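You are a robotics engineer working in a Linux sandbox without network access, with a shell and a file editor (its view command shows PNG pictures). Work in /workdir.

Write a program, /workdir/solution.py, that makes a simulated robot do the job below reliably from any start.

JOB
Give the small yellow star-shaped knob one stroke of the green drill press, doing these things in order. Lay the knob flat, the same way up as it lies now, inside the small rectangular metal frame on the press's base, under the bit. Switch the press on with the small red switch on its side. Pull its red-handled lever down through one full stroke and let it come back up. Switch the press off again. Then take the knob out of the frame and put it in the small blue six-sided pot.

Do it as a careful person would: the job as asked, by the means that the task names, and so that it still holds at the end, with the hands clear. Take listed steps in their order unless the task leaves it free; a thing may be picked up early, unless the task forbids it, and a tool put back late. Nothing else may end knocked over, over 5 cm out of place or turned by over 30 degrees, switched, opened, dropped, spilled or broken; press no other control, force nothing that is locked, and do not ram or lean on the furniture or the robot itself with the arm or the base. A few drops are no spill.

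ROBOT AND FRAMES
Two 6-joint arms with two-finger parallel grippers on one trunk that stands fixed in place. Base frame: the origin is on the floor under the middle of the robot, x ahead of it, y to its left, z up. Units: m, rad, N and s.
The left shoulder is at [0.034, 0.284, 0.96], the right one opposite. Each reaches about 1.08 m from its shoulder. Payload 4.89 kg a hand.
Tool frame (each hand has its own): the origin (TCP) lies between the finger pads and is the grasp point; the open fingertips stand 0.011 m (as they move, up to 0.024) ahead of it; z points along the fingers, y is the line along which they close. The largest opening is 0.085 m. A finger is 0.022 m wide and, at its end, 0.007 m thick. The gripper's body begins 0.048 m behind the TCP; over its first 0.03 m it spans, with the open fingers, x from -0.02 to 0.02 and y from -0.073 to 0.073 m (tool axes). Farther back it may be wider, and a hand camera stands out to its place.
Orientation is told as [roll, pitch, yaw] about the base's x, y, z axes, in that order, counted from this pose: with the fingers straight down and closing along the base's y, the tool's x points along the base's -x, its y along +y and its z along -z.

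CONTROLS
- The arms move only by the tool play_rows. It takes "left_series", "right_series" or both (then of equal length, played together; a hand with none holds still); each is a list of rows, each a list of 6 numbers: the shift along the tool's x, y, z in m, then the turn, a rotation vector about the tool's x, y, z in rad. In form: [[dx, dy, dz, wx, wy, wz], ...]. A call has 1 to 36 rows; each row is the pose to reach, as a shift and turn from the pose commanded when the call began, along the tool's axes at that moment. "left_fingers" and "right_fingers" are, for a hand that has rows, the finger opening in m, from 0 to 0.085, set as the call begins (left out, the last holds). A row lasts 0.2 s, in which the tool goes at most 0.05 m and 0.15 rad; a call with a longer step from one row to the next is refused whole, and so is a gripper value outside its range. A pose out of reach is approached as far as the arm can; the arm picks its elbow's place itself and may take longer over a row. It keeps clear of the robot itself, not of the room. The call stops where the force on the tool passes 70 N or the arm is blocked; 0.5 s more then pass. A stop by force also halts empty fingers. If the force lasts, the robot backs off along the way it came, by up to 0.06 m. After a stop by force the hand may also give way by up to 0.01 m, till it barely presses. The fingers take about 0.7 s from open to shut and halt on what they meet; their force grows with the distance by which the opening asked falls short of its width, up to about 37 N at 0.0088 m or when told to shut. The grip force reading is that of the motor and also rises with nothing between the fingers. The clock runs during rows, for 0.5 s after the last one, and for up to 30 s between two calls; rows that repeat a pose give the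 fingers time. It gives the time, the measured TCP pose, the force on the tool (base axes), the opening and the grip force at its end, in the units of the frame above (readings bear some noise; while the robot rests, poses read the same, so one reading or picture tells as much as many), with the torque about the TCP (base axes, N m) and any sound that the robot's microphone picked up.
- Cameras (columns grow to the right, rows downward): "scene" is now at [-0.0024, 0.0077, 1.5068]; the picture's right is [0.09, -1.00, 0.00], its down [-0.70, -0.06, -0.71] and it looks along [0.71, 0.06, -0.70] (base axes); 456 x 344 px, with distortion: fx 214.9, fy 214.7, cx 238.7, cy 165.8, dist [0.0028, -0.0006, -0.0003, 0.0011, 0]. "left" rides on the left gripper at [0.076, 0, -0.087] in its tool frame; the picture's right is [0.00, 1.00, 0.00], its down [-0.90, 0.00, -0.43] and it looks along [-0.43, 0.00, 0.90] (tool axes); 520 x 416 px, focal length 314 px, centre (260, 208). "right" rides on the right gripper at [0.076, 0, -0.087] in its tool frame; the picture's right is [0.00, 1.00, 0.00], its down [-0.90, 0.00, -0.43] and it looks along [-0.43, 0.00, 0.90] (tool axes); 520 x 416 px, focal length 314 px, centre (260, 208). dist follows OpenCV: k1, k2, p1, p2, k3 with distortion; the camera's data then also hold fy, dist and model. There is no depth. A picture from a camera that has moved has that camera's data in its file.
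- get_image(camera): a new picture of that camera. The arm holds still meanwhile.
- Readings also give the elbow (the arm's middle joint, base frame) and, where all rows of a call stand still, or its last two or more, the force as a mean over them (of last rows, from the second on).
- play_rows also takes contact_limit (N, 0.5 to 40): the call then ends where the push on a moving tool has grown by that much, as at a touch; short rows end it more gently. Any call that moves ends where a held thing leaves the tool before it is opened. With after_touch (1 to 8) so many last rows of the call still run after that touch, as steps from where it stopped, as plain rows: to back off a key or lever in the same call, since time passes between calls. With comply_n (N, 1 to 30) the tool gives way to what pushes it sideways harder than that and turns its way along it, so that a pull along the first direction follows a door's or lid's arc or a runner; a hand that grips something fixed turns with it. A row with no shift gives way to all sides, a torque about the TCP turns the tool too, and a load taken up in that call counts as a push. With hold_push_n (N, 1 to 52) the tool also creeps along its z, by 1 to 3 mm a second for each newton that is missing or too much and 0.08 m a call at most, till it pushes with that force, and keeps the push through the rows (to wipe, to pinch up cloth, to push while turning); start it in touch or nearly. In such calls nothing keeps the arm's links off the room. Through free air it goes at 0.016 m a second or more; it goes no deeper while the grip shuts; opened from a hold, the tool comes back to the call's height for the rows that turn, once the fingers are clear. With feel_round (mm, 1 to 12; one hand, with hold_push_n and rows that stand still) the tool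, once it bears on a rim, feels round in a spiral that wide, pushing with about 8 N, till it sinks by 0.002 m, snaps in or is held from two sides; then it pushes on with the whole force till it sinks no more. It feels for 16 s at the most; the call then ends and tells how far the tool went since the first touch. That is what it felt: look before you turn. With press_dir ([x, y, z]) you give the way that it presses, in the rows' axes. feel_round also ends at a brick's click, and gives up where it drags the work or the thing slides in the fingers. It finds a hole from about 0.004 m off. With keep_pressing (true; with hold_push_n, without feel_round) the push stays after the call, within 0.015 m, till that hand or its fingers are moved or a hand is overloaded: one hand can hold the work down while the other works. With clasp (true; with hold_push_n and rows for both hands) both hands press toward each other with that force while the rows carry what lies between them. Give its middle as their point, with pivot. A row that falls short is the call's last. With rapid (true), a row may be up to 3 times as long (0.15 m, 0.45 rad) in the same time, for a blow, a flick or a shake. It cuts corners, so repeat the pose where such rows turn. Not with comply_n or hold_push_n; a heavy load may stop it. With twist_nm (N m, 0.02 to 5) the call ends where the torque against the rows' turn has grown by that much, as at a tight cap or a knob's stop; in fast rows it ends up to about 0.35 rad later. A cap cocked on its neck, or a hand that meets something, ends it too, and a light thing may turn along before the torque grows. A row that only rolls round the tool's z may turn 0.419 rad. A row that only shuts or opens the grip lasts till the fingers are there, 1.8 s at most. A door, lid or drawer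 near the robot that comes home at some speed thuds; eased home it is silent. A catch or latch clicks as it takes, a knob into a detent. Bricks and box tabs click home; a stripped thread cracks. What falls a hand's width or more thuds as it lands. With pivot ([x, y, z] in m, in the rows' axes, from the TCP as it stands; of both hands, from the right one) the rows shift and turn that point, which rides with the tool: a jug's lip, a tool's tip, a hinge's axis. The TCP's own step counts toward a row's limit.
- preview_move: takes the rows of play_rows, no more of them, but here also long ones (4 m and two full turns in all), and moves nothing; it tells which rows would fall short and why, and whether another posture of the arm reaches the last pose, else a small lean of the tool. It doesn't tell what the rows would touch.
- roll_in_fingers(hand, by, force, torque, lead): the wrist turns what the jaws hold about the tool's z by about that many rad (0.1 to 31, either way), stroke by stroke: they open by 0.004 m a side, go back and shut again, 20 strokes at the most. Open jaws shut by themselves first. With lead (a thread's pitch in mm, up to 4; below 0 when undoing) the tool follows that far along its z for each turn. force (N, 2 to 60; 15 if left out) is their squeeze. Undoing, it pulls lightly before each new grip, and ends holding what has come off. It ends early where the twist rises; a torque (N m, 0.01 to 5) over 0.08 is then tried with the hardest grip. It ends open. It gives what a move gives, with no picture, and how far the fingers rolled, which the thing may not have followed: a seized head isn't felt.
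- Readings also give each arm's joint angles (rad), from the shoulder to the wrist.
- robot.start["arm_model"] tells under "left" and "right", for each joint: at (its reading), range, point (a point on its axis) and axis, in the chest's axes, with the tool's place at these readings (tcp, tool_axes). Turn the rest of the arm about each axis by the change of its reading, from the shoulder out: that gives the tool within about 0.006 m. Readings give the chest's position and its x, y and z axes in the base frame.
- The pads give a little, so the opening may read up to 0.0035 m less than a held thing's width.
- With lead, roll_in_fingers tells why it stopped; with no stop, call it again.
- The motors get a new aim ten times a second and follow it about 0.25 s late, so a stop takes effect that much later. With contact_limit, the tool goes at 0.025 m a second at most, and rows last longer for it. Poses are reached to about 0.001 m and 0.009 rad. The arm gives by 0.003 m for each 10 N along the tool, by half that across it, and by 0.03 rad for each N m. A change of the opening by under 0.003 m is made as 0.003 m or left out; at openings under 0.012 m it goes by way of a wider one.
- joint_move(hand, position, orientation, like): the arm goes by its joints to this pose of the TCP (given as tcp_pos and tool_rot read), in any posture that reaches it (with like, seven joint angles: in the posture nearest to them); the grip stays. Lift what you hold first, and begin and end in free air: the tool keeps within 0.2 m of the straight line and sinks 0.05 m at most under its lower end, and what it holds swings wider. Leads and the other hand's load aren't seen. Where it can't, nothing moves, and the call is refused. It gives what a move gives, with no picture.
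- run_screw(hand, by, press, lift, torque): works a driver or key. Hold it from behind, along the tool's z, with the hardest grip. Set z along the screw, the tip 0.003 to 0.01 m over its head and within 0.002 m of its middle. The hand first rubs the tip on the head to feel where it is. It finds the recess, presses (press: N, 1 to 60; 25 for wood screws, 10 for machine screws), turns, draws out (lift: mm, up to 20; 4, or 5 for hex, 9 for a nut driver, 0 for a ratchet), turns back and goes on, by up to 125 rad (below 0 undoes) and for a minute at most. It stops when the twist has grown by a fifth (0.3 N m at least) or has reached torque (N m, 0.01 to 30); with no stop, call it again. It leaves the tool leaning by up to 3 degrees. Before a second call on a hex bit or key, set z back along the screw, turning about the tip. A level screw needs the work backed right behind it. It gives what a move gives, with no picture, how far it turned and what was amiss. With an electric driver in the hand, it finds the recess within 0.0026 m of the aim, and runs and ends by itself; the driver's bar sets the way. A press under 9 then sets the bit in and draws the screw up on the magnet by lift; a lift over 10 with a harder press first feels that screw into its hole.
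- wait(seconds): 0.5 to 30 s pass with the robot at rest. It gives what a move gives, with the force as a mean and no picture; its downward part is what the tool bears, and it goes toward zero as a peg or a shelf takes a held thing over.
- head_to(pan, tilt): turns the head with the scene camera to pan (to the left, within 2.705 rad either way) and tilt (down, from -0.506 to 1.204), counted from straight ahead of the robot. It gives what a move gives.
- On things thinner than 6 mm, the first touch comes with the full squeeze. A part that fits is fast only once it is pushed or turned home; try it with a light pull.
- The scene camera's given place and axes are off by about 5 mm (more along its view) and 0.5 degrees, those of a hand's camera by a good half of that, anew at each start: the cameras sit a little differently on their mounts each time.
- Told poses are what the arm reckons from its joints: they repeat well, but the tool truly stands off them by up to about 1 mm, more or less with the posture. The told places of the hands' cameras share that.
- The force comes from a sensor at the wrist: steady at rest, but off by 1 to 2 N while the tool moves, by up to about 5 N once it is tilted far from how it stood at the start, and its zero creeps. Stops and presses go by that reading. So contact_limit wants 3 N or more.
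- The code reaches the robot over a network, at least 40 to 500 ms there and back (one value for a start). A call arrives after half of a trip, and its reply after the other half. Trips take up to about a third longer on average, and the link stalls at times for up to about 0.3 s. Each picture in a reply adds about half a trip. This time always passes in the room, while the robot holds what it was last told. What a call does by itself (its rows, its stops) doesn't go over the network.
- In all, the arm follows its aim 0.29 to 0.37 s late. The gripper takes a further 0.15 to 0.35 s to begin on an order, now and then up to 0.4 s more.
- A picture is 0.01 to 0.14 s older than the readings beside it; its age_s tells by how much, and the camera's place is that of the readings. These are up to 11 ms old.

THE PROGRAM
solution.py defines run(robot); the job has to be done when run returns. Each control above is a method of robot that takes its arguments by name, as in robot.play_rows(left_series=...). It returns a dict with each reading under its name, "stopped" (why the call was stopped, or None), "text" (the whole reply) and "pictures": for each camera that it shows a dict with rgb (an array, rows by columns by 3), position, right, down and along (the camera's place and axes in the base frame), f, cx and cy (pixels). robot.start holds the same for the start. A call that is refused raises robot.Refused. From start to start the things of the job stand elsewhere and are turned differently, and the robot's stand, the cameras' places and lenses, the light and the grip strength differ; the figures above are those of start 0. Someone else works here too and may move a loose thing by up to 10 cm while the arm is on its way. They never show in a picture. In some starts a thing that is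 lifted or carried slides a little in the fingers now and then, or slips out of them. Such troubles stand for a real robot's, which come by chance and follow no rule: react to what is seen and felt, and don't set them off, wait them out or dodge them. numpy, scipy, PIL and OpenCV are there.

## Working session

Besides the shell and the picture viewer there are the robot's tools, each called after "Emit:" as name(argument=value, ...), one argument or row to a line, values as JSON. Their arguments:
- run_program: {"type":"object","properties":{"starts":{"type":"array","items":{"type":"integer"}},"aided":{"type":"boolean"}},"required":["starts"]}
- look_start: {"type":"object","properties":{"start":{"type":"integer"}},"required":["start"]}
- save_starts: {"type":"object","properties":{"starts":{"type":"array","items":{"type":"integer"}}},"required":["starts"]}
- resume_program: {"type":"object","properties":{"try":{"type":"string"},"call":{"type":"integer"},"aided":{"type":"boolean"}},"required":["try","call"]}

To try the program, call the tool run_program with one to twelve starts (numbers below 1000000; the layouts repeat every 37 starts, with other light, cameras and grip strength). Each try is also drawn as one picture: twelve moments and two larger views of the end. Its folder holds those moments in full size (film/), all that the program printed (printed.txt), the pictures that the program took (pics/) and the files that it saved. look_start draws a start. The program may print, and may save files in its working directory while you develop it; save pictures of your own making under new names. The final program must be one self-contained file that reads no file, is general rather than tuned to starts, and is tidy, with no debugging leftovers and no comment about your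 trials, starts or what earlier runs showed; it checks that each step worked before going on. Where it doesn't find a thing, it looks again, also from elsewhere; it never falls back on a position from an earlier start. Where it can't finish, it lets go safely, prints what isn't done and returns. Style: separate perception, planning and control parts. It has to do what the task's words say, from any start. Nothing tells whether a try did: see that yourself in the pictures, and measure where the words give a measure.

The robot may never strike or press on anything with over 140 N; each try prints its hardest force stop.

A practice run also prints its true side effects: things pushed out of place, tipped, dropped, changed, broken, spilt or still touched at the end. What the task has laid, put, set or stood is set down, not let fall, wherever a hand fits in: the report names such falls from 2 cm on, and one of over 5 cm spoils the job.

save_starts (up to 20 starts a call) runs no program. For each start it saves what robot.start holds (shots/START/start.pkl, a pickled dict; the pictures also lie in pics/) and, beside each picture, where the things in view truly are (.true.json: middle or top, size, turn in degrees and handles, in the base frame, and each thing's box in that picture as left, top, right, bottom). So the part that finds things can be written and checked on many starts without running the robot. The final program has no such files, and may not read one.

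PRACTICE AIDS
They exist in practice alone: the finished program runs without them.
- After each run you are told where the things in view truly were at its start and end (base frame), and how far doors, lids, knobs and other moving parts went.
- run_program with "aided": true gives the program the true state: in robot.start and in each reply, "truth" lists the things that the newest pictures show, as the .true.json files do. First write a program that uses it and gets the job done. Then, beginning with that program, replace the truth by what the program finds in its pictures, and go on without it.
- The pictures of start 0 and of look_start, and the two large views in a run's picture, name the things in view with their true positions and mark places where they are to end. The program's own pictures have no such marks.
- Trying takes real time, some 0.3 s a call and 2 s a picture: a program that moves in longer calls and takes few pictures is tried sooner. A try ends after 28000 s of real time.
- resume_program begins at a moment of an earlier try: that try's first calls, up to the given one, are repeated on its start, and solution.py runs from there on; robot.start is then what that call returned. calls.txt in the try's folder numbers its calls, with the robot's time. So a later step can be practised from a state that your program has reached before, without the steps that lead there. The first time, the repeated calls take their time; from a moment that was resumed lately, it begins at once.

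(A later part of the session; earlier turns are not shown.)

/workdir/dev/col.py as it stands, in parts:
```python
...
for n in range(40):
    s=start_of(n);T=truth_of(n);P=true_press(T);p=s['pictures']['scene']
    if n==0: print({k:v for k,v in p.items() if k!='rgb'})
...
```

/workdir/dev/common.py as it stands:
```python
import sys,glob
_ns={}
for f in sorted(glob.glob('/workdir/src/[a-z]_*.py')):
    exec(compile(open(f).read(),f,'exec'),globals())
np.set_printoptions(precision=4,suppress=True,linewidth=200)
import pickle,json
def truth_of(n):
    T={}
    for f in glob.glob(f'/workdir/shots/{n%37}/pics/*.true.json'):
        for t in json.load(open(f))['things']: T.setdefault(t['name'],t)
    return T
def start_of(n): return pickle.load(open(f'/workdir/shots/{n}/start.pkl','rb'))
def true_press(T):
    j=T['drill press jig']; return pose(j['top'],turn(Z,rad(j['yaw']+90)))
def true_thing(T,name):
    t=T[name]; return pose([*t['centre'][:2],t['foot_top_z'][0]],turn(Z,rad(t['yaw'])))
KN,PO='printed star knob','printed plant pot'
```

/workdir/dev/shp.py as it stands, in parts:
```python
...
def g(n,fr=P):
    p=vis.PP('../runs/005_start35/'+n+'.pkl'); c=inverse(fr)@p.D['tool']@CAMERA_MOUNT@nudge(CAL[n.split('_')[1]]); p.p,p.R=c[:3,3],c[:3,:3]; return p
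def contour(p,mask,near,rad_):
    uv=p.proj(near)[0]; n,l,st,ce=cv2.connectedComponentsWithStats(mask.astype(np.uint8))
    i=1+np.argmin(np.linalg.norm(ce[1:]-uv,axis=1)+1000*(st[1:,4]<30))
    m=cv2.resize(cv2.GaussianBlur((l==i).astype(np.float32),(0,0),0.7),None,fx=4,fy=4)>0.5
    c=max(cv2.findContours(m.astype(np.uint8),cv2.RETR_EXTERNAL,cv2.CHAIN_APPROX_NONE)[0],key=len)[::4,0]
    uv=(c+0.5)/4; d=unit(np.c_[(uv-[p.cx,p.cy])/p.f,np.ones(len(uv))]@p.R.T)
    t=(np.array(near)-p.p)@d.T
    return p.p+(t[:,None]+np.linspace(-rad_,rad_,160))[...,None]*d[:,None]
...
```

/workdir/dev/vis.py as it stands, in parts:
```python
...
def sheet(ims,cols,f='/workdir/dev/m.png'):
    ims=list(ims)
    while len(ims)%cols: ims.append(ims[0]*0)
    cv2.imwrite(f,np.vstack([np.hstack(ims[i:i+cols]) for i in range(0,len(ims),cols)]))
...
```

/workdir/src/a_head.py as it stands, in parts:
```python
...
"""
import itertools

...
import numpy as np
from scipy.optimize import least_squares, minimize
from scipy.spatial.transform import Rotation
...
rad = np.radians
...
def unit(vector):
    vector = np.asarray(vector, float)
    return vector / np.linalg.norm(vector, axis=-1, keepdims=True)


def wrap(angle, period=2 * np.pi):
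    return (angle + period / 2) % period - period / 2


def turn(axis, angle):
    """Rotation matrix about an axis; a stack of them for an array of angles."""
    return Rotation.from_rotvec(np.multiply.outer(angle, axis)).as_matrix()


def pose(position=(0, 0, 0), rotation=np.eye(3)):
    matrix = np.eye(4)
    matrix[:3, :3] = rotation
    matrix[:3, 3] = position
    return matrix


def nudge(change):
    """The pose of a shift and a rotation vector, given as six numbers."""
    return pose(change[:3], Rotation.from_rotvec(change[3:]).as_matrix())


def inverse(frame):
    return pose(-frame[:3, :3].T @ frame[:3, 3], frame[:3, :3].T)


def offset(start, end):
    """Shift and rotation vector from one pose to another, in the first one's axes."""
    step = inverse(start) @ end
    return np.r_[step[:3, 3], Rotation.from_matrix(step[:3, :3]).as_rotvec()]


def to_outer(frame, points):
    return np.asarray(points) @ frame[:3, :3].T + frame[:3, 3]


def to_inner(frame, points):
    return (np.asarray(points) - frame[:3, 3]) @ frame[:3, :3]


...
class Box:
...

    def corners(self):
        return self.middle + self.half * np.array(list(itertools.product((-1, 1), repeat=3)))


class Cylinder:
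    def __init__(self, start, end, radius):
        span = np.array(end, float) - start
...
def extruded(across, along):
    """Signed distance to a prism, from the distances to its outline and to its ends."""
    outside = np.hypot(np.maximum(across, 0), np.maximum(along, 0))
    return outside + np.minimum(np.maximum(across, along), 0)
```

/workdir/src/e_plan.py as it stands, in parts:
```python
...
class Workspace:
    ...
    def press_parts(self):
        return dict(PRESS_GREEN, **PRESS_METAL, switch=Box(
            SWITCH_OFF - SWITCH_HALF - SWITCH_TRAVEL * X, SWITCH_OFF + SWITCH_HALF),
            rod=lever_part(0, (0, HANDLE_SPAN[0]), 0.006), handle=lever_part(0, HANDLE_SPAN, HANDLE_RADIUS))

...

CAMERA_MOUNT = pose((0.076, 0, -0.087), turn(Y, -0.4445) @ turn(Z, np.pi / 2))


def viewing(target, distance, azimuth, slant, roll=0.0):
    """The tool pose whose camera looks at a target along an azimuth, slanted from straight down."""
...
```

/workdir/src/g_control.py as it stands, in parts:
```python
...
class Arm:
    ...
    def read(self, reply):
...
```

View /workdir/dev/m.png

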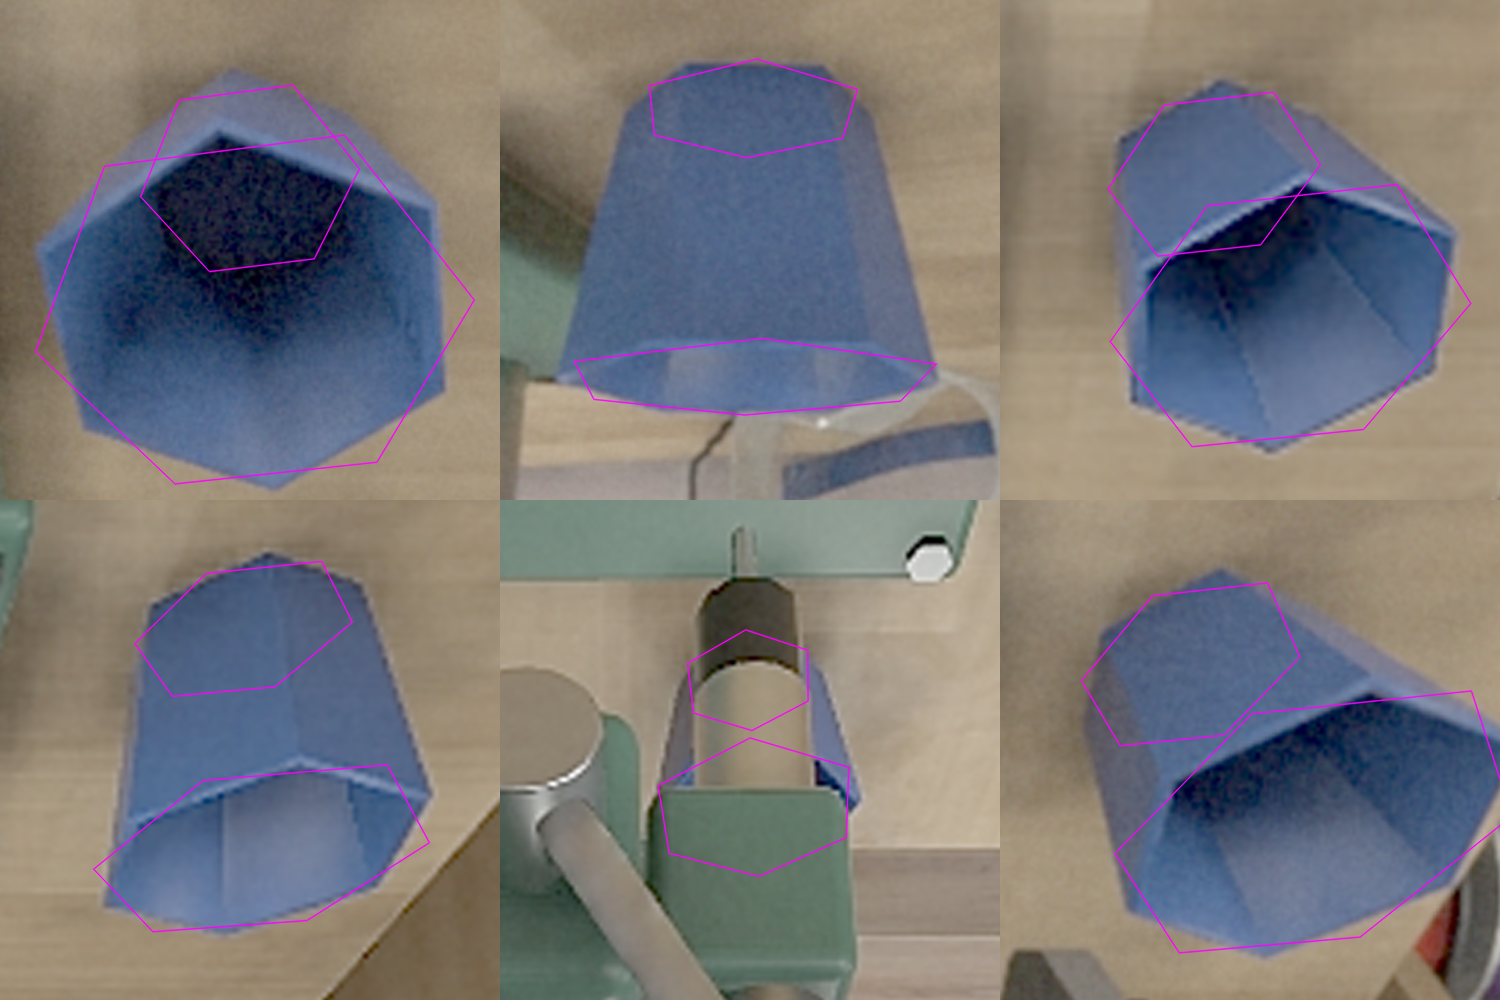

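```bash
cd /workdir/dev; cat > shp2.py <<'EOF'
from shp import *
k=to_inner(P,true_thing(truth_of(35),PO)[:3,3]);print(k)
R=[]
for n in('p14_left_p','p15_left_p','p01_right_v','p04_right_v','p10_left_v'):
    p=g(n);b,gr,r=cv2.GaussianBlur(p.im.astype(np.float32),(0,0),0.7).transpose(2,0,1); c=contour(p,np.minimum(b-1.08*gr,b-1.2*r)>3,k+[0,0,0.03],0.06); R.append(c)
for use in ([0],[1],[2],[3],[0,1,2,3]):
    RR=np.vstack([R[i] for i in use])
    def res(x):
        q=RR-x[:3];u=q[...,2]/x[6];a=wrap(np.arctan2(q[...,1],q[...,0])-x[3]-np.pi/6,np.pi/3);rr=np.hypot(q[...,0],q[...,1])*np.cos(a)
        return np.r_[extruded(rr-(x[4]+(x[5]-x[4])*u),abs(q[...,2]-x[6]/2)-x[6]/2).min(1)*1000,(x[:3]-k)*1000]
    s=least_squares(res,[*k,rad(8),0.022,0.031,0.056],x_scale=[.001]*3+[.05]+[.001]*3,loss='cauchy',f_scale=0.4);print(use,s.x*1000,np.median(abs(s.fun)),s.fun.std())
k=to_inner(P,true_thing(truth_of(35),KN)[:3,3]);print(k)
R=[]
for n in('p07_right_k','p08_right_k','p09_right_k'):
    p=g(n);b,gr,r=cv2.GaussianBlur(p.im.astype(np.float32),(0,0),0.7).transpose(2,0,1); R.append(contour(p,np.minimum(0.48*gr-b,gr-0.6*r)>3,k+[0,0,0.012],0.03))
R=np.vstack(R)
def res(x):
    q=R-x[:3];a=np.arctan2(q[...,1],q[...,0])-x[3];rr=np.hypot(q[...,0],q[...,1])
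    return np.minimum(extruded(rr-x[4]-x[5]*np.cos(5*a)-x[9]*np.cos(10*a),abs(q[...,2]-x[6]/2)-x[6]/2),extruded(rr-x[7],abs(q[...,2]-x[8]/2)-x[8]/2)).min(1)*1000
s=least_squares(res,[*k,0,0.018,0.003,0.012,0.008,0.024,0],x_scale=[.001]*3+[.05]+[.001]*6,loss='soft_l1',f_scale=0.3);print(s.x*1000,s.fun.std())
EOF
python3 shp2.py
```

```text
[-0.017  0.135 -0.02 ]
[0] [-17.7062 134.5784 -20.2914 133.9725  20.9512  31.2501  56.0558] 0.11768153881262094 0.19383774470550091
[1] [-17.4355 134.3019 -19.8678 121.5734  21.7493  31.2523  55.8794] 0.13174283294376843 0.2474713482646491
[2] [-17.4329 134.8729 -20.5517 144.5946  20.8256  30.5601  56.4081] 0.1568559440933981 0.2844934584729087
[3] [-16.9942 135.0968 -19.9799 156.37    21.5915  30.6023  55.7872] 0.1409407783794711 0.24448563679007093
[0, 1, 2, 3] [-17.8074 134.5616 -19.8748 139.2209  21.1067  31.1051  55.8634] 0.1910307236687378 0.3704157134054197
[ 0.07  -0.133 -0.02 ]
[  69.8105 -133.4865  -19.7529   18.2059   18.041     2.5915   11.0648    7.9132   23.5323    0.042 ] 0.23279843161926891
```

```bash
cd /workdir/src; cat > b_shapes.py <<'EOF'


# =============================================================================
# Shapes of the things (m)
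# =============================================================================

PLATE_HEIGHT, PLATE_THICKNESS = 0.76, 0.02
FRAME_INSIDE = np.array([0.031, 0.021])
FRAME_WALL = 0.005
WINDOW_MIDDLE, WINDOW_HALF = np.array([-0.0524, 0, 0.0005]), np.array([0.0082, 0.0272])
BIT_RADIUS = 0.002
LEVER_PIVOT = np.array([0.045, -0.05, 0.175])
LEVER_REST, LEVER_STROKE = rad(30), rad(78)
HANDLE_SPAN, HANDLE_RADIUS = (0.15, 0.21), 0.013
SWITCH_OFF = np.array([0.082, 0.039, 0.175])
SWITCH_HALF = np.array([0.0035, 0.007, 0.006])
SWITCH_TRAVEL = 0.014

PRESS_GREEN = {
    "plate": Box((-0.073, -0.072, -PLATE_THICKNESS), (0.128, 0.072, 0.0)),
    "quill guide": Box((-0.018, -0.018, 0.15), (0.026, 0.018, 0.19)),
    "gear case": Box((0.026, -0.032, 0.145), (0.118, 0.032, 0.205)),
    "motor": Cylinder((0.08, 0, 0.205), (0.08, 0, 0.3), 0.035),
    "hood": Box((-0.033, -0.033, 0.296), (0.13, 0.033, 0.345)),
}
PRESS_METAL = {
    "column": Cylinder((0.093, 0, 0), (0.093, 0, 0.15), 0.016),
    "bit": Cylinder((0, 0, 0.064), (0, 0, 0.088), BIT_RADIUS),
    "chuck": Cylinder((0, 0, 0.087), (0, 0, 0.113), 0.011),
    "quill": Cylinder((0, 0, 0.113), (0, 0, 0.3), 0.0125),
    "lever hub": Cylinder(LEVER_PIVOT - 0.011 * Y, LEVER_PIVOT + 0.02 * Y, 0.013),
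}


def lever_frame(angle):
    """The lever in the press's frame, pulled by an angle: z along it, x against the pull."""
    return pose(LEVER_PIVOT, turn(Y, -LEVER_REST - angle))


def lever_part(span, radius):
    return Cylinder(*to_outer(lever_frame(0.0), np.outer(span, Z)), radius)


HANDLE = lever_part(HANDLE_SPAN, HANDLE_RADIUS)


def polar(points):
    return np.hypot(points[..., 0], points[..., 1]), np.arctan2(points[..., 1], points[..., 0])


class Knob:
    """A five-pointed star with a hub on top. Its frame: under the star's middle, x along a point."""

    NAME, COLOUR, PERIOD = "knob", "yellow", 2 * np.pi / 5
    RADIUS, HEIGHT, MIDDLE, WIDTH = 0.0206, 0.024, 0.008, 0.033
    STAR_HEIGHT, HUB_RADIUS = 0.0115, 0.008

    @staticmethod
    def star_radius(angle):
        return 0.018 + 0.0026 * np.cos(5 * angle)

    @classmethod
    def distance(cls, points):
        radius, angle = polar(points)
        height = points[..., 2]
        star = extruded(radius - cls.star_radius(angle), np.maximum(-height, height - cls.STAR_HEIGHT))
        return np.minimum(star, extruded(radius - cls.HUB_RADIUS, np.maximum(-height, height - cls.HEIGHT)))

    @classmethod
    def rim(cls):
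        """Points round the star's lower edge."""
        angles = np.arange(60) * np.pi / 30
        return turn(Z, angles)[:, :, 0] * cls.star_radius(angles)[:, None]


class Pot:
    """A six-sided pot that widens upward. Its frame: under its middle, x toward a corner."""

    NAME, COLOUR, PERIOD = "pot", "blue", np.pi / 3
    RADIUS, HEIGHT, MIDDLE, WIDTH = 0.036, 0.056, 0.03, 0.07
    FOOT, MOUTH, WALL, FLOOR = 0.0213, 0.0312, 0.002, 0.007

    @classmethod
    def beyond_wall(cls, points):
        radius, angle = polar(points)
        across = radius * np.cos(wrap(angle - cls.PERIOD / 2, cls.PERIOD))
        return across - cls.FOOT - (cls.MOUTH - cls.FOOT) * np.clip(points[..., 2] / cls.HEIGHT, 0, 1)

    @classmethod
    def distance(cls, points):
        height = points[..., 2]
        return extruded(cls.beyond_wall(points), np.maximum(-height, height - cls.HEIGHT))

    @classmethod
    def wall_distance(cls, points):
        across = np.abs(cls.beyond_wall(points) + cls.WALL / 2) - cls.WALL / 2
        return extruded(across, points[..., 2] - cls.HEIGHT)


def fingertip(gap):
    """How far the fingertips stand ahead of the TCP at an opening."""
    return np.sqrt(0.0575 ** 2 - (gap / 2 - 0.0055) ** 2) - 0.033


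FINGER_HALF_WIDTH = 0.011
CAMERA_MOUNT = pose((0.076, 0, -0.087), turn(Y, -0.4445) @ turn(Z, np.pi / 2))
EOF
cat > c_percept.py <<'EOF'


# =============================================================================
# Perception
# =============================================================================

COLOURS = {
    "green": lambda r, g, b: np.minimum(g - 1.2 * r, g - 1.02 * b) - 2,
    "red": lambda r, g, b: r - 2.1 * np.maximum(g, b) - 4,
    "yellow": lambda r, g, b: np.minimum(0.48 * g - b, g - 0.6 * r) - 4,
    "blue": lambda r, g, b: np.minimum(b - 1.12 * g, b - 1.2 * r) - 3,
}


class View:
    """A picture with its camera. A hand camera's view also keeps the tool's pose."""

    def __init__(self, picture, side=None, tool=None):
        self.rgb = picture["rgb"].astype(np.float32)
        self.focal = picture["f"]
        self.centre = np.array([picture["cx"], picture["cy"]]) - 0.5
        axes = np.array([picture["right"], picture["down"], picture["along"]]).T
        self.camera = pose(picture["position"], Rotation.from_matrix(axes).as_matrix())
        self.side, self.tool = side, tool

    def project(self, points, frame=np.eye(4)):
        seen = to_outer(inverse(self.camera) @ frame, points)
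        return self.focal * seen[..., :2] / np.maximum(seen[..., 2:], 0.01) + self.centre

    def rays(self, pixels):
        flat = (np.asarray(pixels) - self.centre) / self.focal
        return unit(np.concatenate([flat, np.ones_like(flat[..., :1])], -1)) @ self.camera[:3, :3].T

    def on_plane(self, pixel, point, normal=Z):
        ray, origin = self.rays(pixel), self.camera[:3, 3]
        return origin + ray * ((point - origin) @ normal) / (ray @ normal)

    def pixel_size(self, point):
        return to_inner(self.camera, point)[2] / self.focal

    def inside(self, pixels, margin=0):
        size = np.array(self.rgb.shape[1::-1]) - 1
        return ((pixels >= margin) & (pixels <= size - margin)).all(-1)

    def colour(self, name):
        """A map that is above zero where the picture has the colour."""
        return COLOURS[name](*cv2.GaussianBlur(self.rgb, (0, 0), 0.7).transpose(2, 0, 1))

    def blobs(self, name, least_area=6):
        """Middle, area and mask of each patch of a colour."""
        count, labels, stats, middles = cv2.connectedComponentsWithStats((self.colour(name) > 0).astype(np.uint8))
        areas = stats[:, cv2.CC_STAT_AREA]
        return [(middles[i], areas[i], labels == i) for i in range(1, count) if areas[i] >= least_area]


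def sample(image, pixels, outside=0.0):
    return map_coordinates(image, [pixels[..., 1], pixels[..., 0]], order=1, cval=outside)


def level_pose(x, y, z, angle):
    return pose((x, y, z), turn(Z, angle))


# ---- The press --------------------------------------------------------------

class PressFinder:
    """Finds the press to about a centimetre by its green outline and its red handle."""

    def __init__(self, view):
        self.view = view
        self.green, self.red = (cv2.GaussianBlur((view.colour(name) > 0).astype(np.float32), (0, 0), 0.8)
                                for name in ("green", "red"))
        self.corners = [part.corners() for part in PRESS_GREEN.values()]

    def drawn(self, corner_sets, press):
        mask = np.zeros(self.green.shape, np.uint8)
        for corners in corner_sets:
            hull = cv2.convexHull(np.int32(16 * self.view.project(corners, press)))
            cv2.fillConvexPoly(mask, hull, 1, shift=4)
        return mask

    def likeness(self, press):
        body = self.drawn(self.corners, press)
        reach = int(np.clip(0.015 / self.view.pixel_size(press[:3, 3]), 2, 20))
        around = cv2.dilate(body, np.ones((2 * reach + 1,) * 2, np.uint8)) - body
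        handle = self.drawn([HANDLE.corners()], press)
        return cv2.mean(self.green, body)[0] - cv2.mean(self.green, around)[0] + 0.2 * cv2.mean(self.red, handle)[0]

    def refine(self, press):
        def moved(change):
            return press @ level_pose(*change[:2], 0, 6 * change[2])

        simplex = np.vstack([np.zeros(3), 0.015 * np.eye(3)])
        best = minimize(lambda change: -self.likeness(moved(change)), np.zeros(3), method="Nelder-Mead",
                        options={"initial_simplex": simplex, "xatol": 3e-4, "fatol": 1e-3})
        return -best.fun, moved(best.x)

    def search(self):
        """The press's pose, or None."""
        body = np.vstack([(corners[::3] + corners.mean(0)) / 2 for corners in self.corners])
        bench = [(x, y, -PLATE_THICKNESS) for x in (-0.11, -0.03, 0.05) for y in (-0.11, 0.11)]
        places = np.array(list(itertools.product(np.arange(0.2, 1.2, 0.015), np.arange(-0.9, 0.9, 0.015),
                                                 [PLATE_HEIGHT])))
        guesses = []
        for angle in rad(np.arange(-105, 106, 15)):
            def share(image, points):
                return sample(image, self.view.project(places[:, None] + points @ turn(Z, angle).T)).mean(1)

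            scores = share(self.green, body) - share(self.green, bench) + 0.3 * share(self.red, [HANDLE.middle])
            guesses.append((scores.max(), level_pose(*places[scores.argmax()], angle)))
        guesses.sort(key=lambda guess: -guess[0])
        score, press = max((self.refine(guess) for _, guess in guesses[:4]), key=lambda found: found[0])
        return press if score > 0.6 else None


def plate_marks():
    """Stripes on the base plate, as rows: middle, direction across, half width, 1 if bright else -1."""
    long_half, short_half = FRAME_INSIDE + FRAME_WALL / 2
    rows = []
    for sign in (-1, 1):
        rows += [(x, sign * short_half, FRAME_WALL, *Y, FRAME_WALL / 2, 1) for x in np.linspace(-0.024, 0.024, 5)]
        rows += [(sign * long_half, y, FRAME_WALL, *X, FRAME_WALL / 2, 1) for y in (-0.012, 0, 0.012)]
        rows += [(*(WINDOW_MIDDLE + sign * y * Y), *X, WINDOW_HALF[0], -1) for y in (0.006, 0.018)]
        rows += [(*(WINDOW_MIDDLE + sign * 0.003 * X), *Y, WINDOW_HALF[1], -1)]
    return np.array(rows)


def stripe_middle(profile, half, flank):
    """Index of the middle of a bright stripe in a profile, or None."""
    kernel = np.r_[np.full(flank, -0.5 / flank), np.full(2 * half + 1, 1 / (2 * half + 1)), np.full(flank, -0.5 / flank)]
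    response = np.convolve(profile, kernel, "valid")
    if response.max() < 10:
        return None
    middle = response.argmax() + half + flank
    level = np.median(profile[middle - half + 5:middle + half - 4])
    edges = []
    for sign in (-1, 1):
        steps = np.arange(half - 15, half + flank + 1)
        slope = profile[middle + sign * steps]
        threshold = (level + slope[-flank:].min()) / 2
        falls = np.flatnonzero((slope[:-1] >= threshold) & (slope[1:] < threshold))
        if not len(falls):
            return None
        edges.append(middle + sign * steps[falls[-1]])
    return np.mean(edges)


def measure_marks(view, press, reach):
    """The marks that a view shows, and the pixel where each one's middle is seen."""
    step, flank = 1e-4, 25
    images = {1: view.rgb[..., ::2].min(-1), -1: -view.rgb[..., 1]}
    strange = np.maximum(view.colour("yellow"), view.colour("blue"))
    marks, pixels = [], []
    for mark in plate_marks():
        middle, across, half, sign = mark[:3], mark[3:6], mark[6], mark[7]
        span = reach + half + flank * step
        offsets = np.arange(-span, span, step)
        strip = middle + offsets[:, None, None] * across + np.outer(np.linspace(-0.003, 0.003, 7), np.cross(across, Z))
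        strip = view.project(strip, press)
        if not view.inside(strip).all() or (sample(strange, strip) > 0).mean() > 0.1:
            continue
        found = stripe_middle(sample(images[sign], strip).mean(1), round(half / step), flank)
        if found is not None:
            marks.append(mark)
            pixels.append(view.project(middle + (found * step - span) * across, press))
    return np.reshape(marks, (-1, 8)), np.reshape(pixels, (-1, 2))


def mark_errors(view, press, marks, pixels):
    """How many pixels each seen mark lies across its stripe."""
    expected = view.project(marks[:, :3], press)
    along = unit(view.project(marks[:, :3] + 0.001 * np.cross(marks[:, 3:6], Z), press) - expected)
    return (pixels - expected)[:, 0] * along[:, 1] - (pixels - expected)[:, 1] * along[:, 0]


def softened(errors):
    """Errors, in their own spreads, with the pull of outliers bounded."""
    return errors / (1 + (errors / 2) ** 2) ** 0.35


class Survey:
    """The press's pose and the true mounts of the hand cameras, from views of the base plate."""

    MOUNT_SPREAD = np.repeat([0.003, 0.005], 3)
    POSTURE_SPREAD = np.repeat([0.0004, 0.0012], 3)
    PIXEL_SPREAD = 0.3

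    def __init__(self, press):
        self.press = press
        self.mounts = {"left": np.zeros(6), "right": np.zeros(6)}
        self.views = []

    def place(self, view, posture=np.zeros(6)):
        view.camera = view.tool @ CAMERA_MOUNT @ nudge(self.mounts[view.side] + posture)
        return view

    def add(self, view):
        """Take in a view. False if it shows too little of the marks."""
        own = self.fitted_alone(view)
        if own is None:
            return False
        self.views.append((view, *own))
        self.adjust()
        return True

    def fitted_alone(self, view, spread=np.array([0.004] * 3 + [0.01] * 3), reaches=(0.009, 0.004, 0.002)):
        """Move a view's camera till its marks fit; gives the marks and their pixels, or None."""
        posture = np.zeros(6)
        for reach in reaches:
            seen = measure_marks(self.place(view, posture), self.press, reach)
            if len(seen[0]) < 8:
                self.place(view)
                return None

            def errors(scaled):
                self.place(view, scaled * spread)
                return np.r_[softened(mark_errors(view, self.press, *seen) / (250 * reach * self.PIXEL_SPREAD)), scaled]

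            posture = least_squares(errors, posture / spread).x * spread
        good = np.abs(mark_errors(self.place(view, posture), self.press, *seen)) < 1.0
        if good.sum() < max(8, 0.7 * len(good)):
            self.place(view)
            return None
        return seen[0][good], seen[1][good]

    def adjust(self):
        before = self.press
        spreads = np.r_[[0.02] * 3, 0.1, np.tile(self.MOUNT_SPREAD, 2), np.tile(self.POSTURE_SPREAD, len(self.views))]

        def errors(scaled):
            values = scaled * spreads
            self.press = before @ level_pose(*values[:4])
            self.mounts = {"left": values[4:10], "right": values[10:16]}
            seen = [mark_errors(self.place(view, posture), self.press, marks, pixels)
                    for (view, marks, pixels), posture in zip(self.views, values[16:].reshape(-1, 6))]
            return np.r_[softened(np.concatenate(seen) / self.PIXEL_SPREAD), scaled]

        errors(least_squares(errors, np.zeros(len(spreads)), max_nfev=15).x)

    def anchored(self, view):
        """The view with its camera placed by the marks that it shows, if there are enough of them."""
        self.fitted_alone(view, 2 * self.POSTURE_SPREAD, (0.003, 0.002))
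        return view


def switch_travel(view, press):
    """How far the switch's red slider stands from OFF, or None if it isn't seen."""
    for middle, area, _ in view.blobs("red", 20):
        point = view.on_plane(middle, to_outer(press, SWITCH_OFF + 0.002 * Y), press[:3, 1])
        along, _, up = SWITCH_OFF - to_inner(press, point)
        width = np.sqrt(area) * view.pixel_size(point)
        if -0.006 < along < SWITCH_TRAVEL + 0.006 and abs(up) < 0.008 and 0.005 < width < 0.02:
            return along
    return None


def lever_at_rest(view, press):
    """Whether the red handle is seen where it rests."""
    pixels = view.project(HANDLE.middle + np.outer(np.linspace(-0.02, 0.025, 10), HANDLE.axis), press)
    return (sample(view.colour("red"), pixels) > 0).mean() >= 0.6


# ---- The knob and the pot ---------------------------------------------------

Sighting = collections.namedtuple("Sighting", "pose agreement")
STANDING_SPREAD = np.array([0.03, 0.03, 0.001, 1e-4, 1e-4, 1.0])
BENCH_AREA = Box((-0.22, -0.45, -1), (0.27, 0.3, 1))


def outline(view, mask, count=140):
    """Pixels along a patch's edge, without those on the picture's border."""
    x, y, width, height = cv2.boundingRect(mask.astype(np.uint8))
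    patch = np.pad(mask[y:y + height, x:x + width].astype(np.float32), 3)
    fine = cv2.resize(cv2.GaussianBlur(patch, (0, 0), 0.6), None, fx=4, fy=4) > 0.45
    edges = cv2.findContours(fine.astype(np.uint8), cv2.RETR_EXTERNAL, cv2.CHAIN_APPROX_NONE)[0]
    edge = np.vstack(edges)[:, 0]
    pixels = (edge[::len(edge) // count + 1] + 0.5) / 4 - 3.5 + (x, y)
    return pixels[view.inside(pixels, 2)]


def fit_outline(view, thing, pixels, guess, spread):
    """The pose near a guess at which the rays through an outline just graze the thing."""
    middle = to_outer(guess, thing.HEIGHT / 2 * Z)
    rays, origin = view.rays(pixels), view.camera[:3, 3]
    depths = rays @ (middle - origin)
    points = origin + (depths[:, None] + np.linspace(-1.4, 1.4, 70) * thing.RADIUS)[..., None] * rays[:, None]
    tolerance = 0.0002 + 0.5 * view.pixel_size(middle)

    def misses(scaled):
        return thing.distance(to_inner(guess @ nudge(scaled * spread), points)).min(1) / tolerance

    best = least_squares(lambda scaled: np.r_[0.5 * softened(misses(scaled)), scaled], np.zeros(6),
                         x_scale="jac", max_nfev=30).x
    return Sighting(guess @ nudge(best * spread), np.mean(np.exp(-0.5 * (misses(best) / 1.5) ** 2)))


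def support_under(press, point):
    """Height of the base plate or of the bench, whichever lies under a point."""
    on_plate = PRESS_GREEN["plate"].distance(to_inner(press, point) * (1, 1, 0)) <= 0
    return press[2, 3] - (0 if on_plate else PLATE_THICKNESS)


def patches(view, thing, press):
    """Foot point and outline of each patch on the bench that has a thing's colour and size."""
    for middle, area, mask in view.blobs(thing.COLOUR):
        height = support_under(press, view.on_plane(middle, press[:3, 3] + thing.MIDDLE * Z))
        point = view.on_plane(middle, (height + thing.MIDDLE) * Z)
        width = np.sqrt(4 * area / np.pi) * view.pixel_size(point)
        if BENCH_AREA.distance(to_inner(press, point)) < 0 and 0.55 < width / thing.WIDTH < 1.45:
            yield point - thing.MIDDLE * Z, outline(view, mask)


def find_standing(view, thing, press):
    """The best sighting of a thing standing upright on the bench or on the press, or None."""
    sightings = [fit_outline(view, thing, pixels, level_pose(*foot, part * thing.PERIOD), STANDING_SPREAD)
                 for foot, pixels in patches(view, thing, press) if len(pixels) > 20 for part in (0, 1 / 3, 2 / 3)]
    return max(sightings, key=lambda sighting: sighting.agreement, default=None)


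def find_near(view, thing, guess, spread):
    """A sighting of a thing that should be close to a guess, or None."""
    middle = to_outer(guess, thing.MIDDLE * Z)
    size = thing.WIDTH / view.pixel_size(middle)
    masks = [mask for centre, _, mask in view.blobs(thing.COLOUR, 0.2 * size ** 2)
             if np.linalg.norm(centre - view.project(middle)) < 0.6 * size]
    return fit_outline(view, thing, outline(view, masks[0]), guess, spread) if masks else None
EOF
sed -i 's/^import itertools/import collections\nimport itertools/; s/^from scipy.optimize/from scipy.ndimage import map_coordinates\nfrom scipy.optimize/' a_head.py
python3 - <<'EOF'
s=open('e_plan.py').read()
s=s.replace("CAMERA_MOUNT = pose((0.076, 0, -0.087), turn(Y, -0.4445) @ turn(Z, np.pi / 2))\n\n\n","")
s=s.replace("rod=lever_part(0, (0, HANDLE_SPAN[0]), 0.006), handle=lever_part(0, HANDLE_SPAN, HANDLE_RADIUS))","rod=lever_part((0, HANDLE_SPAN[0]), 0.006), handle=HANDLE)")
open('e_plan.py','w').write(s)
EOF
cd ../dev; cat > t_scene.py <<'EOF'
from common import *
import time
for n in range(40):
    s=start_of(n);T=truth_of(n);P=true_press(T); t=time.time()
    v=View(s['pictures']['scene']); f=PressFinder(v); p=f.search()
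    if p is None: print(n,'NONE',f.likeness(P)); continue
    o=offset(P,p); out='%2d like %.2f err %s %.1fdeg'%(n,f.likeness(p),np.round(o[:2]*1000),np.degrees(o[5]))
    for th,nm in((Knob,KN),(Pot,PO)):
        c=list(patches(v,th,p)); r=find_standing(v,th,p)
        out+='  %s n=%d '%(th.NAME,len(c))+('None' if r is None else '%.2f %s'%(r.agreement,np.round(1000*(r.pose[:3,3]-true_thing(T,nm)[:3,3]))))
    print(out,'%.1fs'%(time.time()-t))
EOF
python3 t_scene.py
```

```text
 0 like 0.68 err [-5. 15.] -4.3deg  knob n=1 0.96 [-21.   6.   0.]  pot n=1 0.72 [-14.   5.  -0.] 0.8s
 1 like 0.69 err [ 2. -2.] -2.0deg  knob n=1 0.85 [-6. -1.  0.]  pot n=1 0.84 [-3. -7. -0.] 0.7s
 2 like 0.79 err [-6.  5.] -4.0deg  knob n=1 0.85 [-14.  -2.  -0.]  pot n=1 0.84 [-10.  -2.  -1.] 0.8s
 3 like 0.75 err [  8. -12.] -5.9deg  knob n=1 0.90 [ 7. -9.  0.]  pot n=1 0.84 [10. -8. -0.] 0.8s
 4 like 0.85 err [-2. -2.] -1.0deg  knob n=1 0.94 [-6. -5.  0.]  pot n=1 0.91 [-2. -5. -1.] 0.9s
 5 like 0.75 err [13.  2.] -6.5deg  knob n=1 0.88 [9. 6. 0.]  pot n=1 0.84 [ 9.  6. -1.] 0.9s
 6 like 0.77 err [-7.  1.] -3.6deg  knob n=1 0.82 [ -9. -10.   0.]  pot n=1 0.84 [-5. -6. -0.] 0.8s
 7 like 0.71 err [14.  3.] -8.4deg  knob n=2 0.88 [ 4.  6. -0.]  pot n=1 0.71 [13.  7. -0.] 1.0s
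 8 like 0.76 err [ 2. -1.] -1.0deg  knob n=1 0.94 [-0. -2.  0.]  pot n=1 0.90 [ 4. -4. -0.] 1.0s
 9 like 0.67 err [4. 2.] -9.6deg  knob n=2 0.86 [-1. -5.  0.]  pot n=1 0.75 [ 2. -3. -0.] 1.0s
10 like 0.68 err [-4. 10.] -11.0deg  knob n=1 0.84 [-18.  -4.   0.]  pot n=1 0.77 [-8. -6. -0.] 0.8s
11 like 0.70 err [3. 2.] -10.3deg  knob n=2 0.82 [-0.  0.  0.]  pot n=1 0.81 [ 4. -2. -0.] 1.0s
12 like 0.74 err [3. 3.] -8.1deg  knob n=1 0.93 [-3. -1.  0.]  pot n=1 0.86 [-1. -1. -1.] 0.9s
13 like 0.73 err [-7.  8.] -9.3deg  knob n=1 0.84 [-12.   1.  -0.]  pot n=1 0.85 [-11.  -9.  -0.] 0.8s
14 like 0.76 err [ 7. -3.] -5.0deg  knob n=2 0.85 [300.  98.   0.]  pot n=1 0.91 [11. -0. -0.] 0.9s
15 like 0.79 err [4. 8.] -4.6deg  knob n=1 0.87 [-5.  3. -0.]  pot n=1 0.85 [-3.  1. -0.] 0.8s
16 like 0.80 err [13.  7.] 0.2deg  knob n=1 0.91 [12.  5.  0.]  pot n=1 0.87 [ 9.  6. -0.] 0.9s
17 like 0.71 err [-4.  3.] -3.0deg  knob n=1 0.88 [-12.   6.   0.]  pot n=1 0.71 [-5. -2. -0.] 0.8s
18 like 0.79 err [16. -6.] -0.9deg  knob n=1 0.91 [11. -8.  0.]  pot n=1 0.85 [ 9. -7. -0.] 0.8s
19 like 0.71 err [3. 1.] -10.5deg  knob n=1 0.90 [ 7. -6.  0.]  pot n=1 0.85 [ 7. -1. -0.] 0.7s
20 like 0.77 err [ 3. -2.] -7.0deg  knob n=1 0.93 [-0. -7.  0.]  pot n=1 0.65 [ 5. -4. -1.] 0.8s
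21 like 0.83 err [20. -0.] -0.9deg  knob n=1 0.89 [18. -6.  0.]  pot n=1 0.94 [12.  3. -0.] 0.8s
22 like 0.81 err [16. -3.] -7.0deg  knob n=2 0.88 [14.  3. -0.]  pot n=1 0.83 [14.  1. -0.] 1.0s
23 NONE 0.5287682403020739
24 like 0.74 err [5. 6.] -7.4deg  knob n=2 0.90 [-3.  3.  0.]  pot n=1 0.82 [ 1.  1. -0.] 1.0s
25 like 0.68 err [6. 7.] -8.0deg  knob n=1 0.93 [-6.  9.  0.]  pot n=1 0.82 [ 4.  8. -0.] 0.8s
26 like 0.77 err [-2. 17.] -6.4deg  knob n=2 0.93 [-18.   6.   0.]  pot n=1 0.83 [-12.   6.  -0.] 1.0s
27 like 0.74 err [2. 4.] -7.9deg  knob n=2 0.93 [-2.  3. -0.]  pot n=1 0.71 [ 4.  1. -0.] 0.9s
28 like 0.73 err [18.  0.] -1.5deg  knob n=1 0.93 [8. 1. 0.]  pot n=1 0.93 [ 6.  3. -0.] 0.8s
29 like 0.73 err [-11.   9.] -4.9deg  knob n=1 0.98 [-20.  -7.   0.]  pot n=1 0.82 [-12.  -8.  -0.] 0.8s
30 like 0.74 err [-10.   6.] -4.3deg  knob n=1 0.94 [-19.  -6.   0.]  pot n=1 0.78 [-14.  -8.  -0.] 0.8s
31 like 0.76 err [ 4. -0.] -6.1deg  knob n=2 0.90 [ 9. -3.  0.]  pot n=1 0.87 [ 2.  1. -0.] 0.8s
32 like 0.73 err [11.  7.] -4.6deg  knob n=3 0.89 [307. 170.   0.]  pot n=1 0.92 [ 1.  8. -0.] 0.9s
33 like 0.73 err [14. -7.] -6.1deg  knob n=1 0.90 [ 8. -3.  0.]  pot n=1 0.80 [12. -2. -0.] 0.7s
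34 like 0.74 err [-2. 13.] -6.5deg  knob n=1 0.85 [-8. 11.  0.]  pot n=2 0.75 [-6.  7. -0.] 1.0s
35 like 0.65 err [-1.  2.] -0.0deg  knob n=1 0.94 [-13.   5.   0.]  pot n=1 0.74 [-5. -0. -0.] 0.8s
36 like 0.75 err [-6.  8.] -7.5deg  knob n=1 0.78 [-13.  -7.   0.]  pot n=1 0.77 [-5. -5. -0.] 0.7s
37 like 0.85 err [-8. -4.] -1.7deg  knob n=1 0.89 [ -5. -13.   0.]  pot n=1 0.93 [-4. -9. -0.] 0.8s
38 like 0.73 err [15. -1.] -2.3deg  knob n=2 0.95 [ 6. -2.  0.]  pot n=1 0.83 [ 7. -2. -0.] 0.9s
39 like 0.72 err [ 3. 13.] -9.3deg  knob n=1 0.79 [-15.  10.  -0.]  pot n=1 0.70 [-1.  4. -0.] 0.7s
```

```bash
cd /workdir/dev; cat > t.py <<'EOF'
from common import *
import vis
ims=[]
for n in (23,10,35,5):
    s=start_of(n);T=truth_of(n);P=true_press(T);v=View(s['pictures']['scene']); f=PressFinder(v)
    u,w=v.project(np.array([0.03,0,0.15]),P)
    r,g,b=cv2.GaussianBlur(v.rgb,(0,0),0.5).transpose(2,0,1)
    for im in (v.rgb[...,::-1]*1.5,np.repeat(np.clip(((g-r)/(g+r+10)+0.08)/0.2,0,1)[...,None]*255,3,2)):
        k=4;M=np.array([[k,0,200-k*u],[0,k,240-k*w]]); c=np.clip(cv2.warpAffine(im,M,(400,480),flags=cv2.INTER_CUBIC),0,255).astype(np.uint8)
        for cs in f.corners+[HANDLE.corners()]:
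            cv2.polylines(c,[cv2.convexHull(np.int32(v.project(cs,P)*k+M[:,2]))],True,(255,0,255))
        ims.append(c)
vis.sheet(ims,4)
EOF
python3 t.py
```

```text
(no output)
```

View /workdir/dev/m.png

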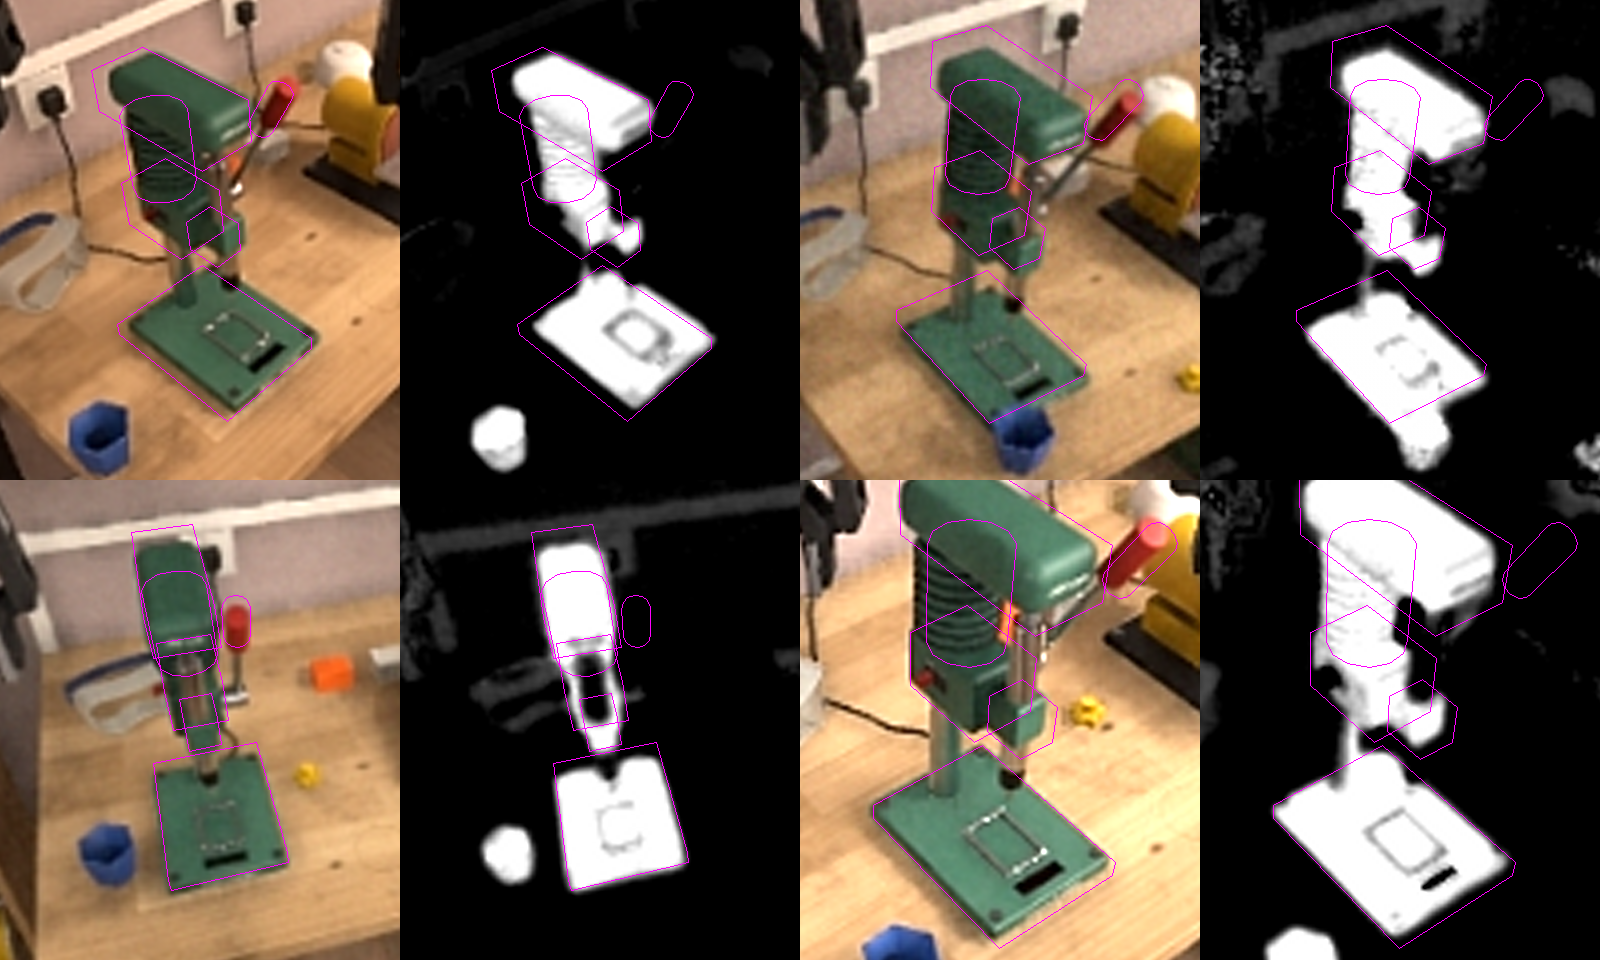

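```bash
cd /workdir/src; python3 - <<'EOF'
s=open('a_head.py').read()
s=s.replace('''    def corners(self):
        return self.middle + self.half * np.array(list(itertools.product((-1, 1), repeat=3)))
''','''    def corners(self):
        """Points that span the box as it is made, with rounded edges."""
        inset = 0.45 * self.half.min() * (1 - np.eye(3))
        signs = np.array(list(itertools.product((-1, 1), repeat=3)))
        return (self.middle + signs[:, None] * (self.half - inset)).reshape(-1, 3)
''')
open('a_head.py','w').write(s)
s=open('c_percept.py').read()
s=s.replace('''        self.green, self.red = (cv2.GaussianBlur((view.colour(name) > 0).astype(np.float32), (0, 0), 0.8)
                                for name in ("green", "red"))
''','''        r, g, b = view.smooth
        self.green = np.clip(np.minimum(g - r + 0.08 * (g + r), 1.2 * g - b) / (0.2 * (g + r) + 5), 0, 1)
        self.red = (view.colour("red") > 0).astype(np.float32)
''')
s=s.replace('''    "green": lambda r, g, b: np.minimum(g - 1.2 * r, g - 1.02 * b) - 2,
''','')
s=s.replace('''        self.focal = picture["f"]
''','''        self.smooth = cv2.GaussianBlur(self.rgb, (0, 0), 0.7).transpose(2, 0, 1)
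        self.focal = picture["f"]
''')
s=s.replace("COLOURS[name](*cv2.GaussianBlur(self.rgb, (0, 0), 0.7).transpose(2, 0, 1))","COLOURS[name](*self.smooth)")
open('c_percept.py','w').write(s)
EOF
cd ../dev; python3 t_scene.py
```

```text
 0 like 0.83 err [-8. 15.] -1.3deg  knob n=1 0.96 [-21.   6.   0.]  pot n=1 0.72 [-14.   5.  -0.] 0.9s
 1 like 0.73 err [-7. -3.] 0.5deg  knob n=1 0.85 [-6. -1.  0.]  pot n=1 0.84 [-3. -7. -0.] 0.9s
 2 like 0.77 err [-13.   5.] 0.9deg  knob n=1 0.85 [-14.  -2.  -0.]  pot n=1 0.84 [-10.  -2.  -1.] 1.0s
 3 like 0.84 err [ -0. -11.] -0.2deg  knob n=1 0.90 [ 7. -9.  0.]  pot n=1 0.84 [10. -8. -0.] 0.9s
 4 like 0.77 err [-3. -3.] -1.2deg  knob n=1 0.94 [-6. -5.  0.]  pot n=1 0.91 [-2. -5. -1.] 1.0s
 5 like 0.86 err [ 8. -1.] 0.3deg  knob n=1 0.88 [9. 6. 0.]  pot n=1 0.84 [ 9.  6. -1.] 1.0s
 6 like 0.84 err [-11.   1.] -0.9deg  knob n=1 0.82 [ -9. -10.   0.]  pot n=1 0.84 [-5. -6. -0.] 0.9s
 7 like 0.83 err [5. 1.] -2.8deg  knob n=2 0.88 [ 4.  6. -0.]  pot n=1 0.71 [13.  7. -0.] 1.0s
 8 like 0.82 err [ 0. -3.] 0.2deg  knob n=1 0.94 [-0. -2.  0.]  pot n=1 0.90 [ 4. -4. -0.] 1.0s
 9 like 0.77 err [-3. -1.] 1.2deg  knob n=2 0.86 [-1. -5.  0.]  pot n=1 0.75 [ 2. -3. -0.] 1.0s
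10 like 0.79 err [-18.   8.] 0.6deg  knob n=1 0.84 [-18.  -4.   0.]  pot n=1 0.77 [-8. -6. -0.] 0.9s
11 like 0.78 err [-2. -4.] 0.4deg  knob n=2 0.82 [-0.  0.  0.]  pot n=1 0.81 [ 4. -2. -0.] 0.9s
12 like 0.86 err [-2.  1.] 0.4deg  knob n=1 0.93 [-3. -1.  0.]  pot n=1 0.86 [-1. -1. -1.] 0.9s
13 like 0.73 err [-12.   6.] -2.4deg  knob n=1 0.84 [-12.   1.  -0.]  pot n=1 0.85 [-11.  -9.  -0.] 0.8s
14 like 0.68 err [ 3. -7.] 1.3deg  knob n=2 0.85 [300.  98.   0.]  pot n=1 0.91 [11. -0. -0.] 0.9s
15 like 0.80 err [-4.  6.] 0.7deg  knob n=1 0.87 [-5.  3. -0.]  pot n=1 0.85 [-3.  1. -0.] 0.8s
16 like 0.87 err [8. 7.] -0.1deg  knob n=1 0.91 [12.  5.  0.]  pot n=1 0.87 [ 9.  6. -0.] 0.9s
17 like 0.80 err [-12.   3.] -0.7deg  knob n=1 0.88 [-12.   6.   0.]  pot n=1 0.71 [-5. -2. -0.] 0.9s
18 like 0.74 err [ 5. -6.] -0.8deg  knob n=1 0.91 [11. -8.  0.]  pot n=1 0.85 [ 9. -7. -0.] 0.9s
19 like 0.76 err [-0. -6.] 0.4deg  knob n=1 0.90 [ 7. -6.  0.]  pot n=1 0.85 [ 7. -1. -0.] 0.8s
20 like 0.85 err [-2. -5.] -0.4deg  knob n=1 0.93 [-0. -7.  0.]  pot n=1 0.65 [ 5. -4. -1.] 0.9s
21 like 0.76 err [12. -1.] -1.0deg  knob n=1 0.89 [18. -6.  0.]  pot n=1 0.94 [12.  3. -0.] 0.9s
22 like 0.77 err [10. -7.] 2.2deg  knob n=2 0.88 [14.  3. -0.]  pot n=1 0.83 [14.  1. -0.] 1.0s
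23 like 0.79 err [  3. -12.] -2.7deg  knob n=1 0.94 [ 8. -9.  0.]  pot n=1 0.65 [14. -6. -0.] 0.8s
24 like 0.83 err [-1.  3.] -0.6deg  knob n=2 0.90 [-3.  3.  0.]  pot n=1 0.82 [ 1.  1. -0.] 1.0s
25 like 0.82 err [0. 7.] -0.4deg  knob n=1 0.93 [-6.  9.  0.]  pot n=1 0.82 [ 4.  8. -0.] 0.9s
26 like 0.86 err [-10.  17.] -1.1deg  knob n=2 0.93 [-18.   6.   0.]  pot n=1 0.83 [-12.   6.  -0.] 1.1s
27 like 0.84 err [-1.  3.] -2.5deg  knob n=2 0.93 [-2.  3. -0.]  pot n=1 0.71 [ 4.  1. -0.] 1.0s
28 like 0.73 err [ 7. -0.] 0.7deg  knob n=1 0.93 [8. 1. 0.]  pot n=1 0.93 [ 6.  3. -0.] 0.9s
29 like 0.84 err [-17.   5.] 0.9deg  knob n=1 0.98 [-20.  -7.   0.]  pot n=1 0.82 [-12.  -8.  -0.] 0.9s
30 like 0.85 err [-16.   6.] -0.4deg  knob n=1 0.94 [-19.  -6.   0.]  pot n=1 0.78 [-14.  -8.  -0.] 0.9s
31 like 0.73 err [-3. -3.] 0.8deg  knob n=2 0.90 [ 9. -3.  0.]  pot n=1 0.87 [ 2.  1. -0.] 0.9s
32 like 0.79 err [3. 8.] 0.6deg  knob n=3 0.89 [307. 170.   0.]  pot n=1 0.92 [ 1.  8. -0.] 1.0s
33 like 0.83 err [ 4. -7.] 1.1deg  knob n=1 0.90 [ 8. -3.  0.]  pot n=1 0.80 [12. -2. -0.] 0.8s
34 like 0.78 err [-9. 12.] -2.2deg  knob n=1 0.85 [-8. 11.  0.]  pot n=2 0.75 [-6.  7. -0.] 1.0s
35 like 0.76 err [-10.   3.] -0.9deg  knob n=1 0.94 [-13.   5.   0.]  pot n=1 0.74 [-5. -0. -0.] 0.8s
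36 like 0.79 err [-13.   5.] -1.7deg  knob n=1 0.78 [-13.  -7.   0.]  pot n=1 0.77 [-5. -5. -0.] 0.8s
37 like 0.77 err [-13.  -5.] 0.5deg  knob n=1 0.89 [ -5. -13.   0.]  pot n=1 0.93 [-4. -9. -0.] 1.0s
38 like 0.82 err [ 5. -1.] -0.7deg  knob n=2 0.95 [ 6. -2.  0.]  pot n=1 0.83 [ 7. -2. -0.] 1.1s
39 like 0.77 err [-5.  8.] 0.6deg  knob n=1 0.79 [-15.  10.  -0.]  pot n=1 0.70 [-1.  4. -0.] 0.8s
```

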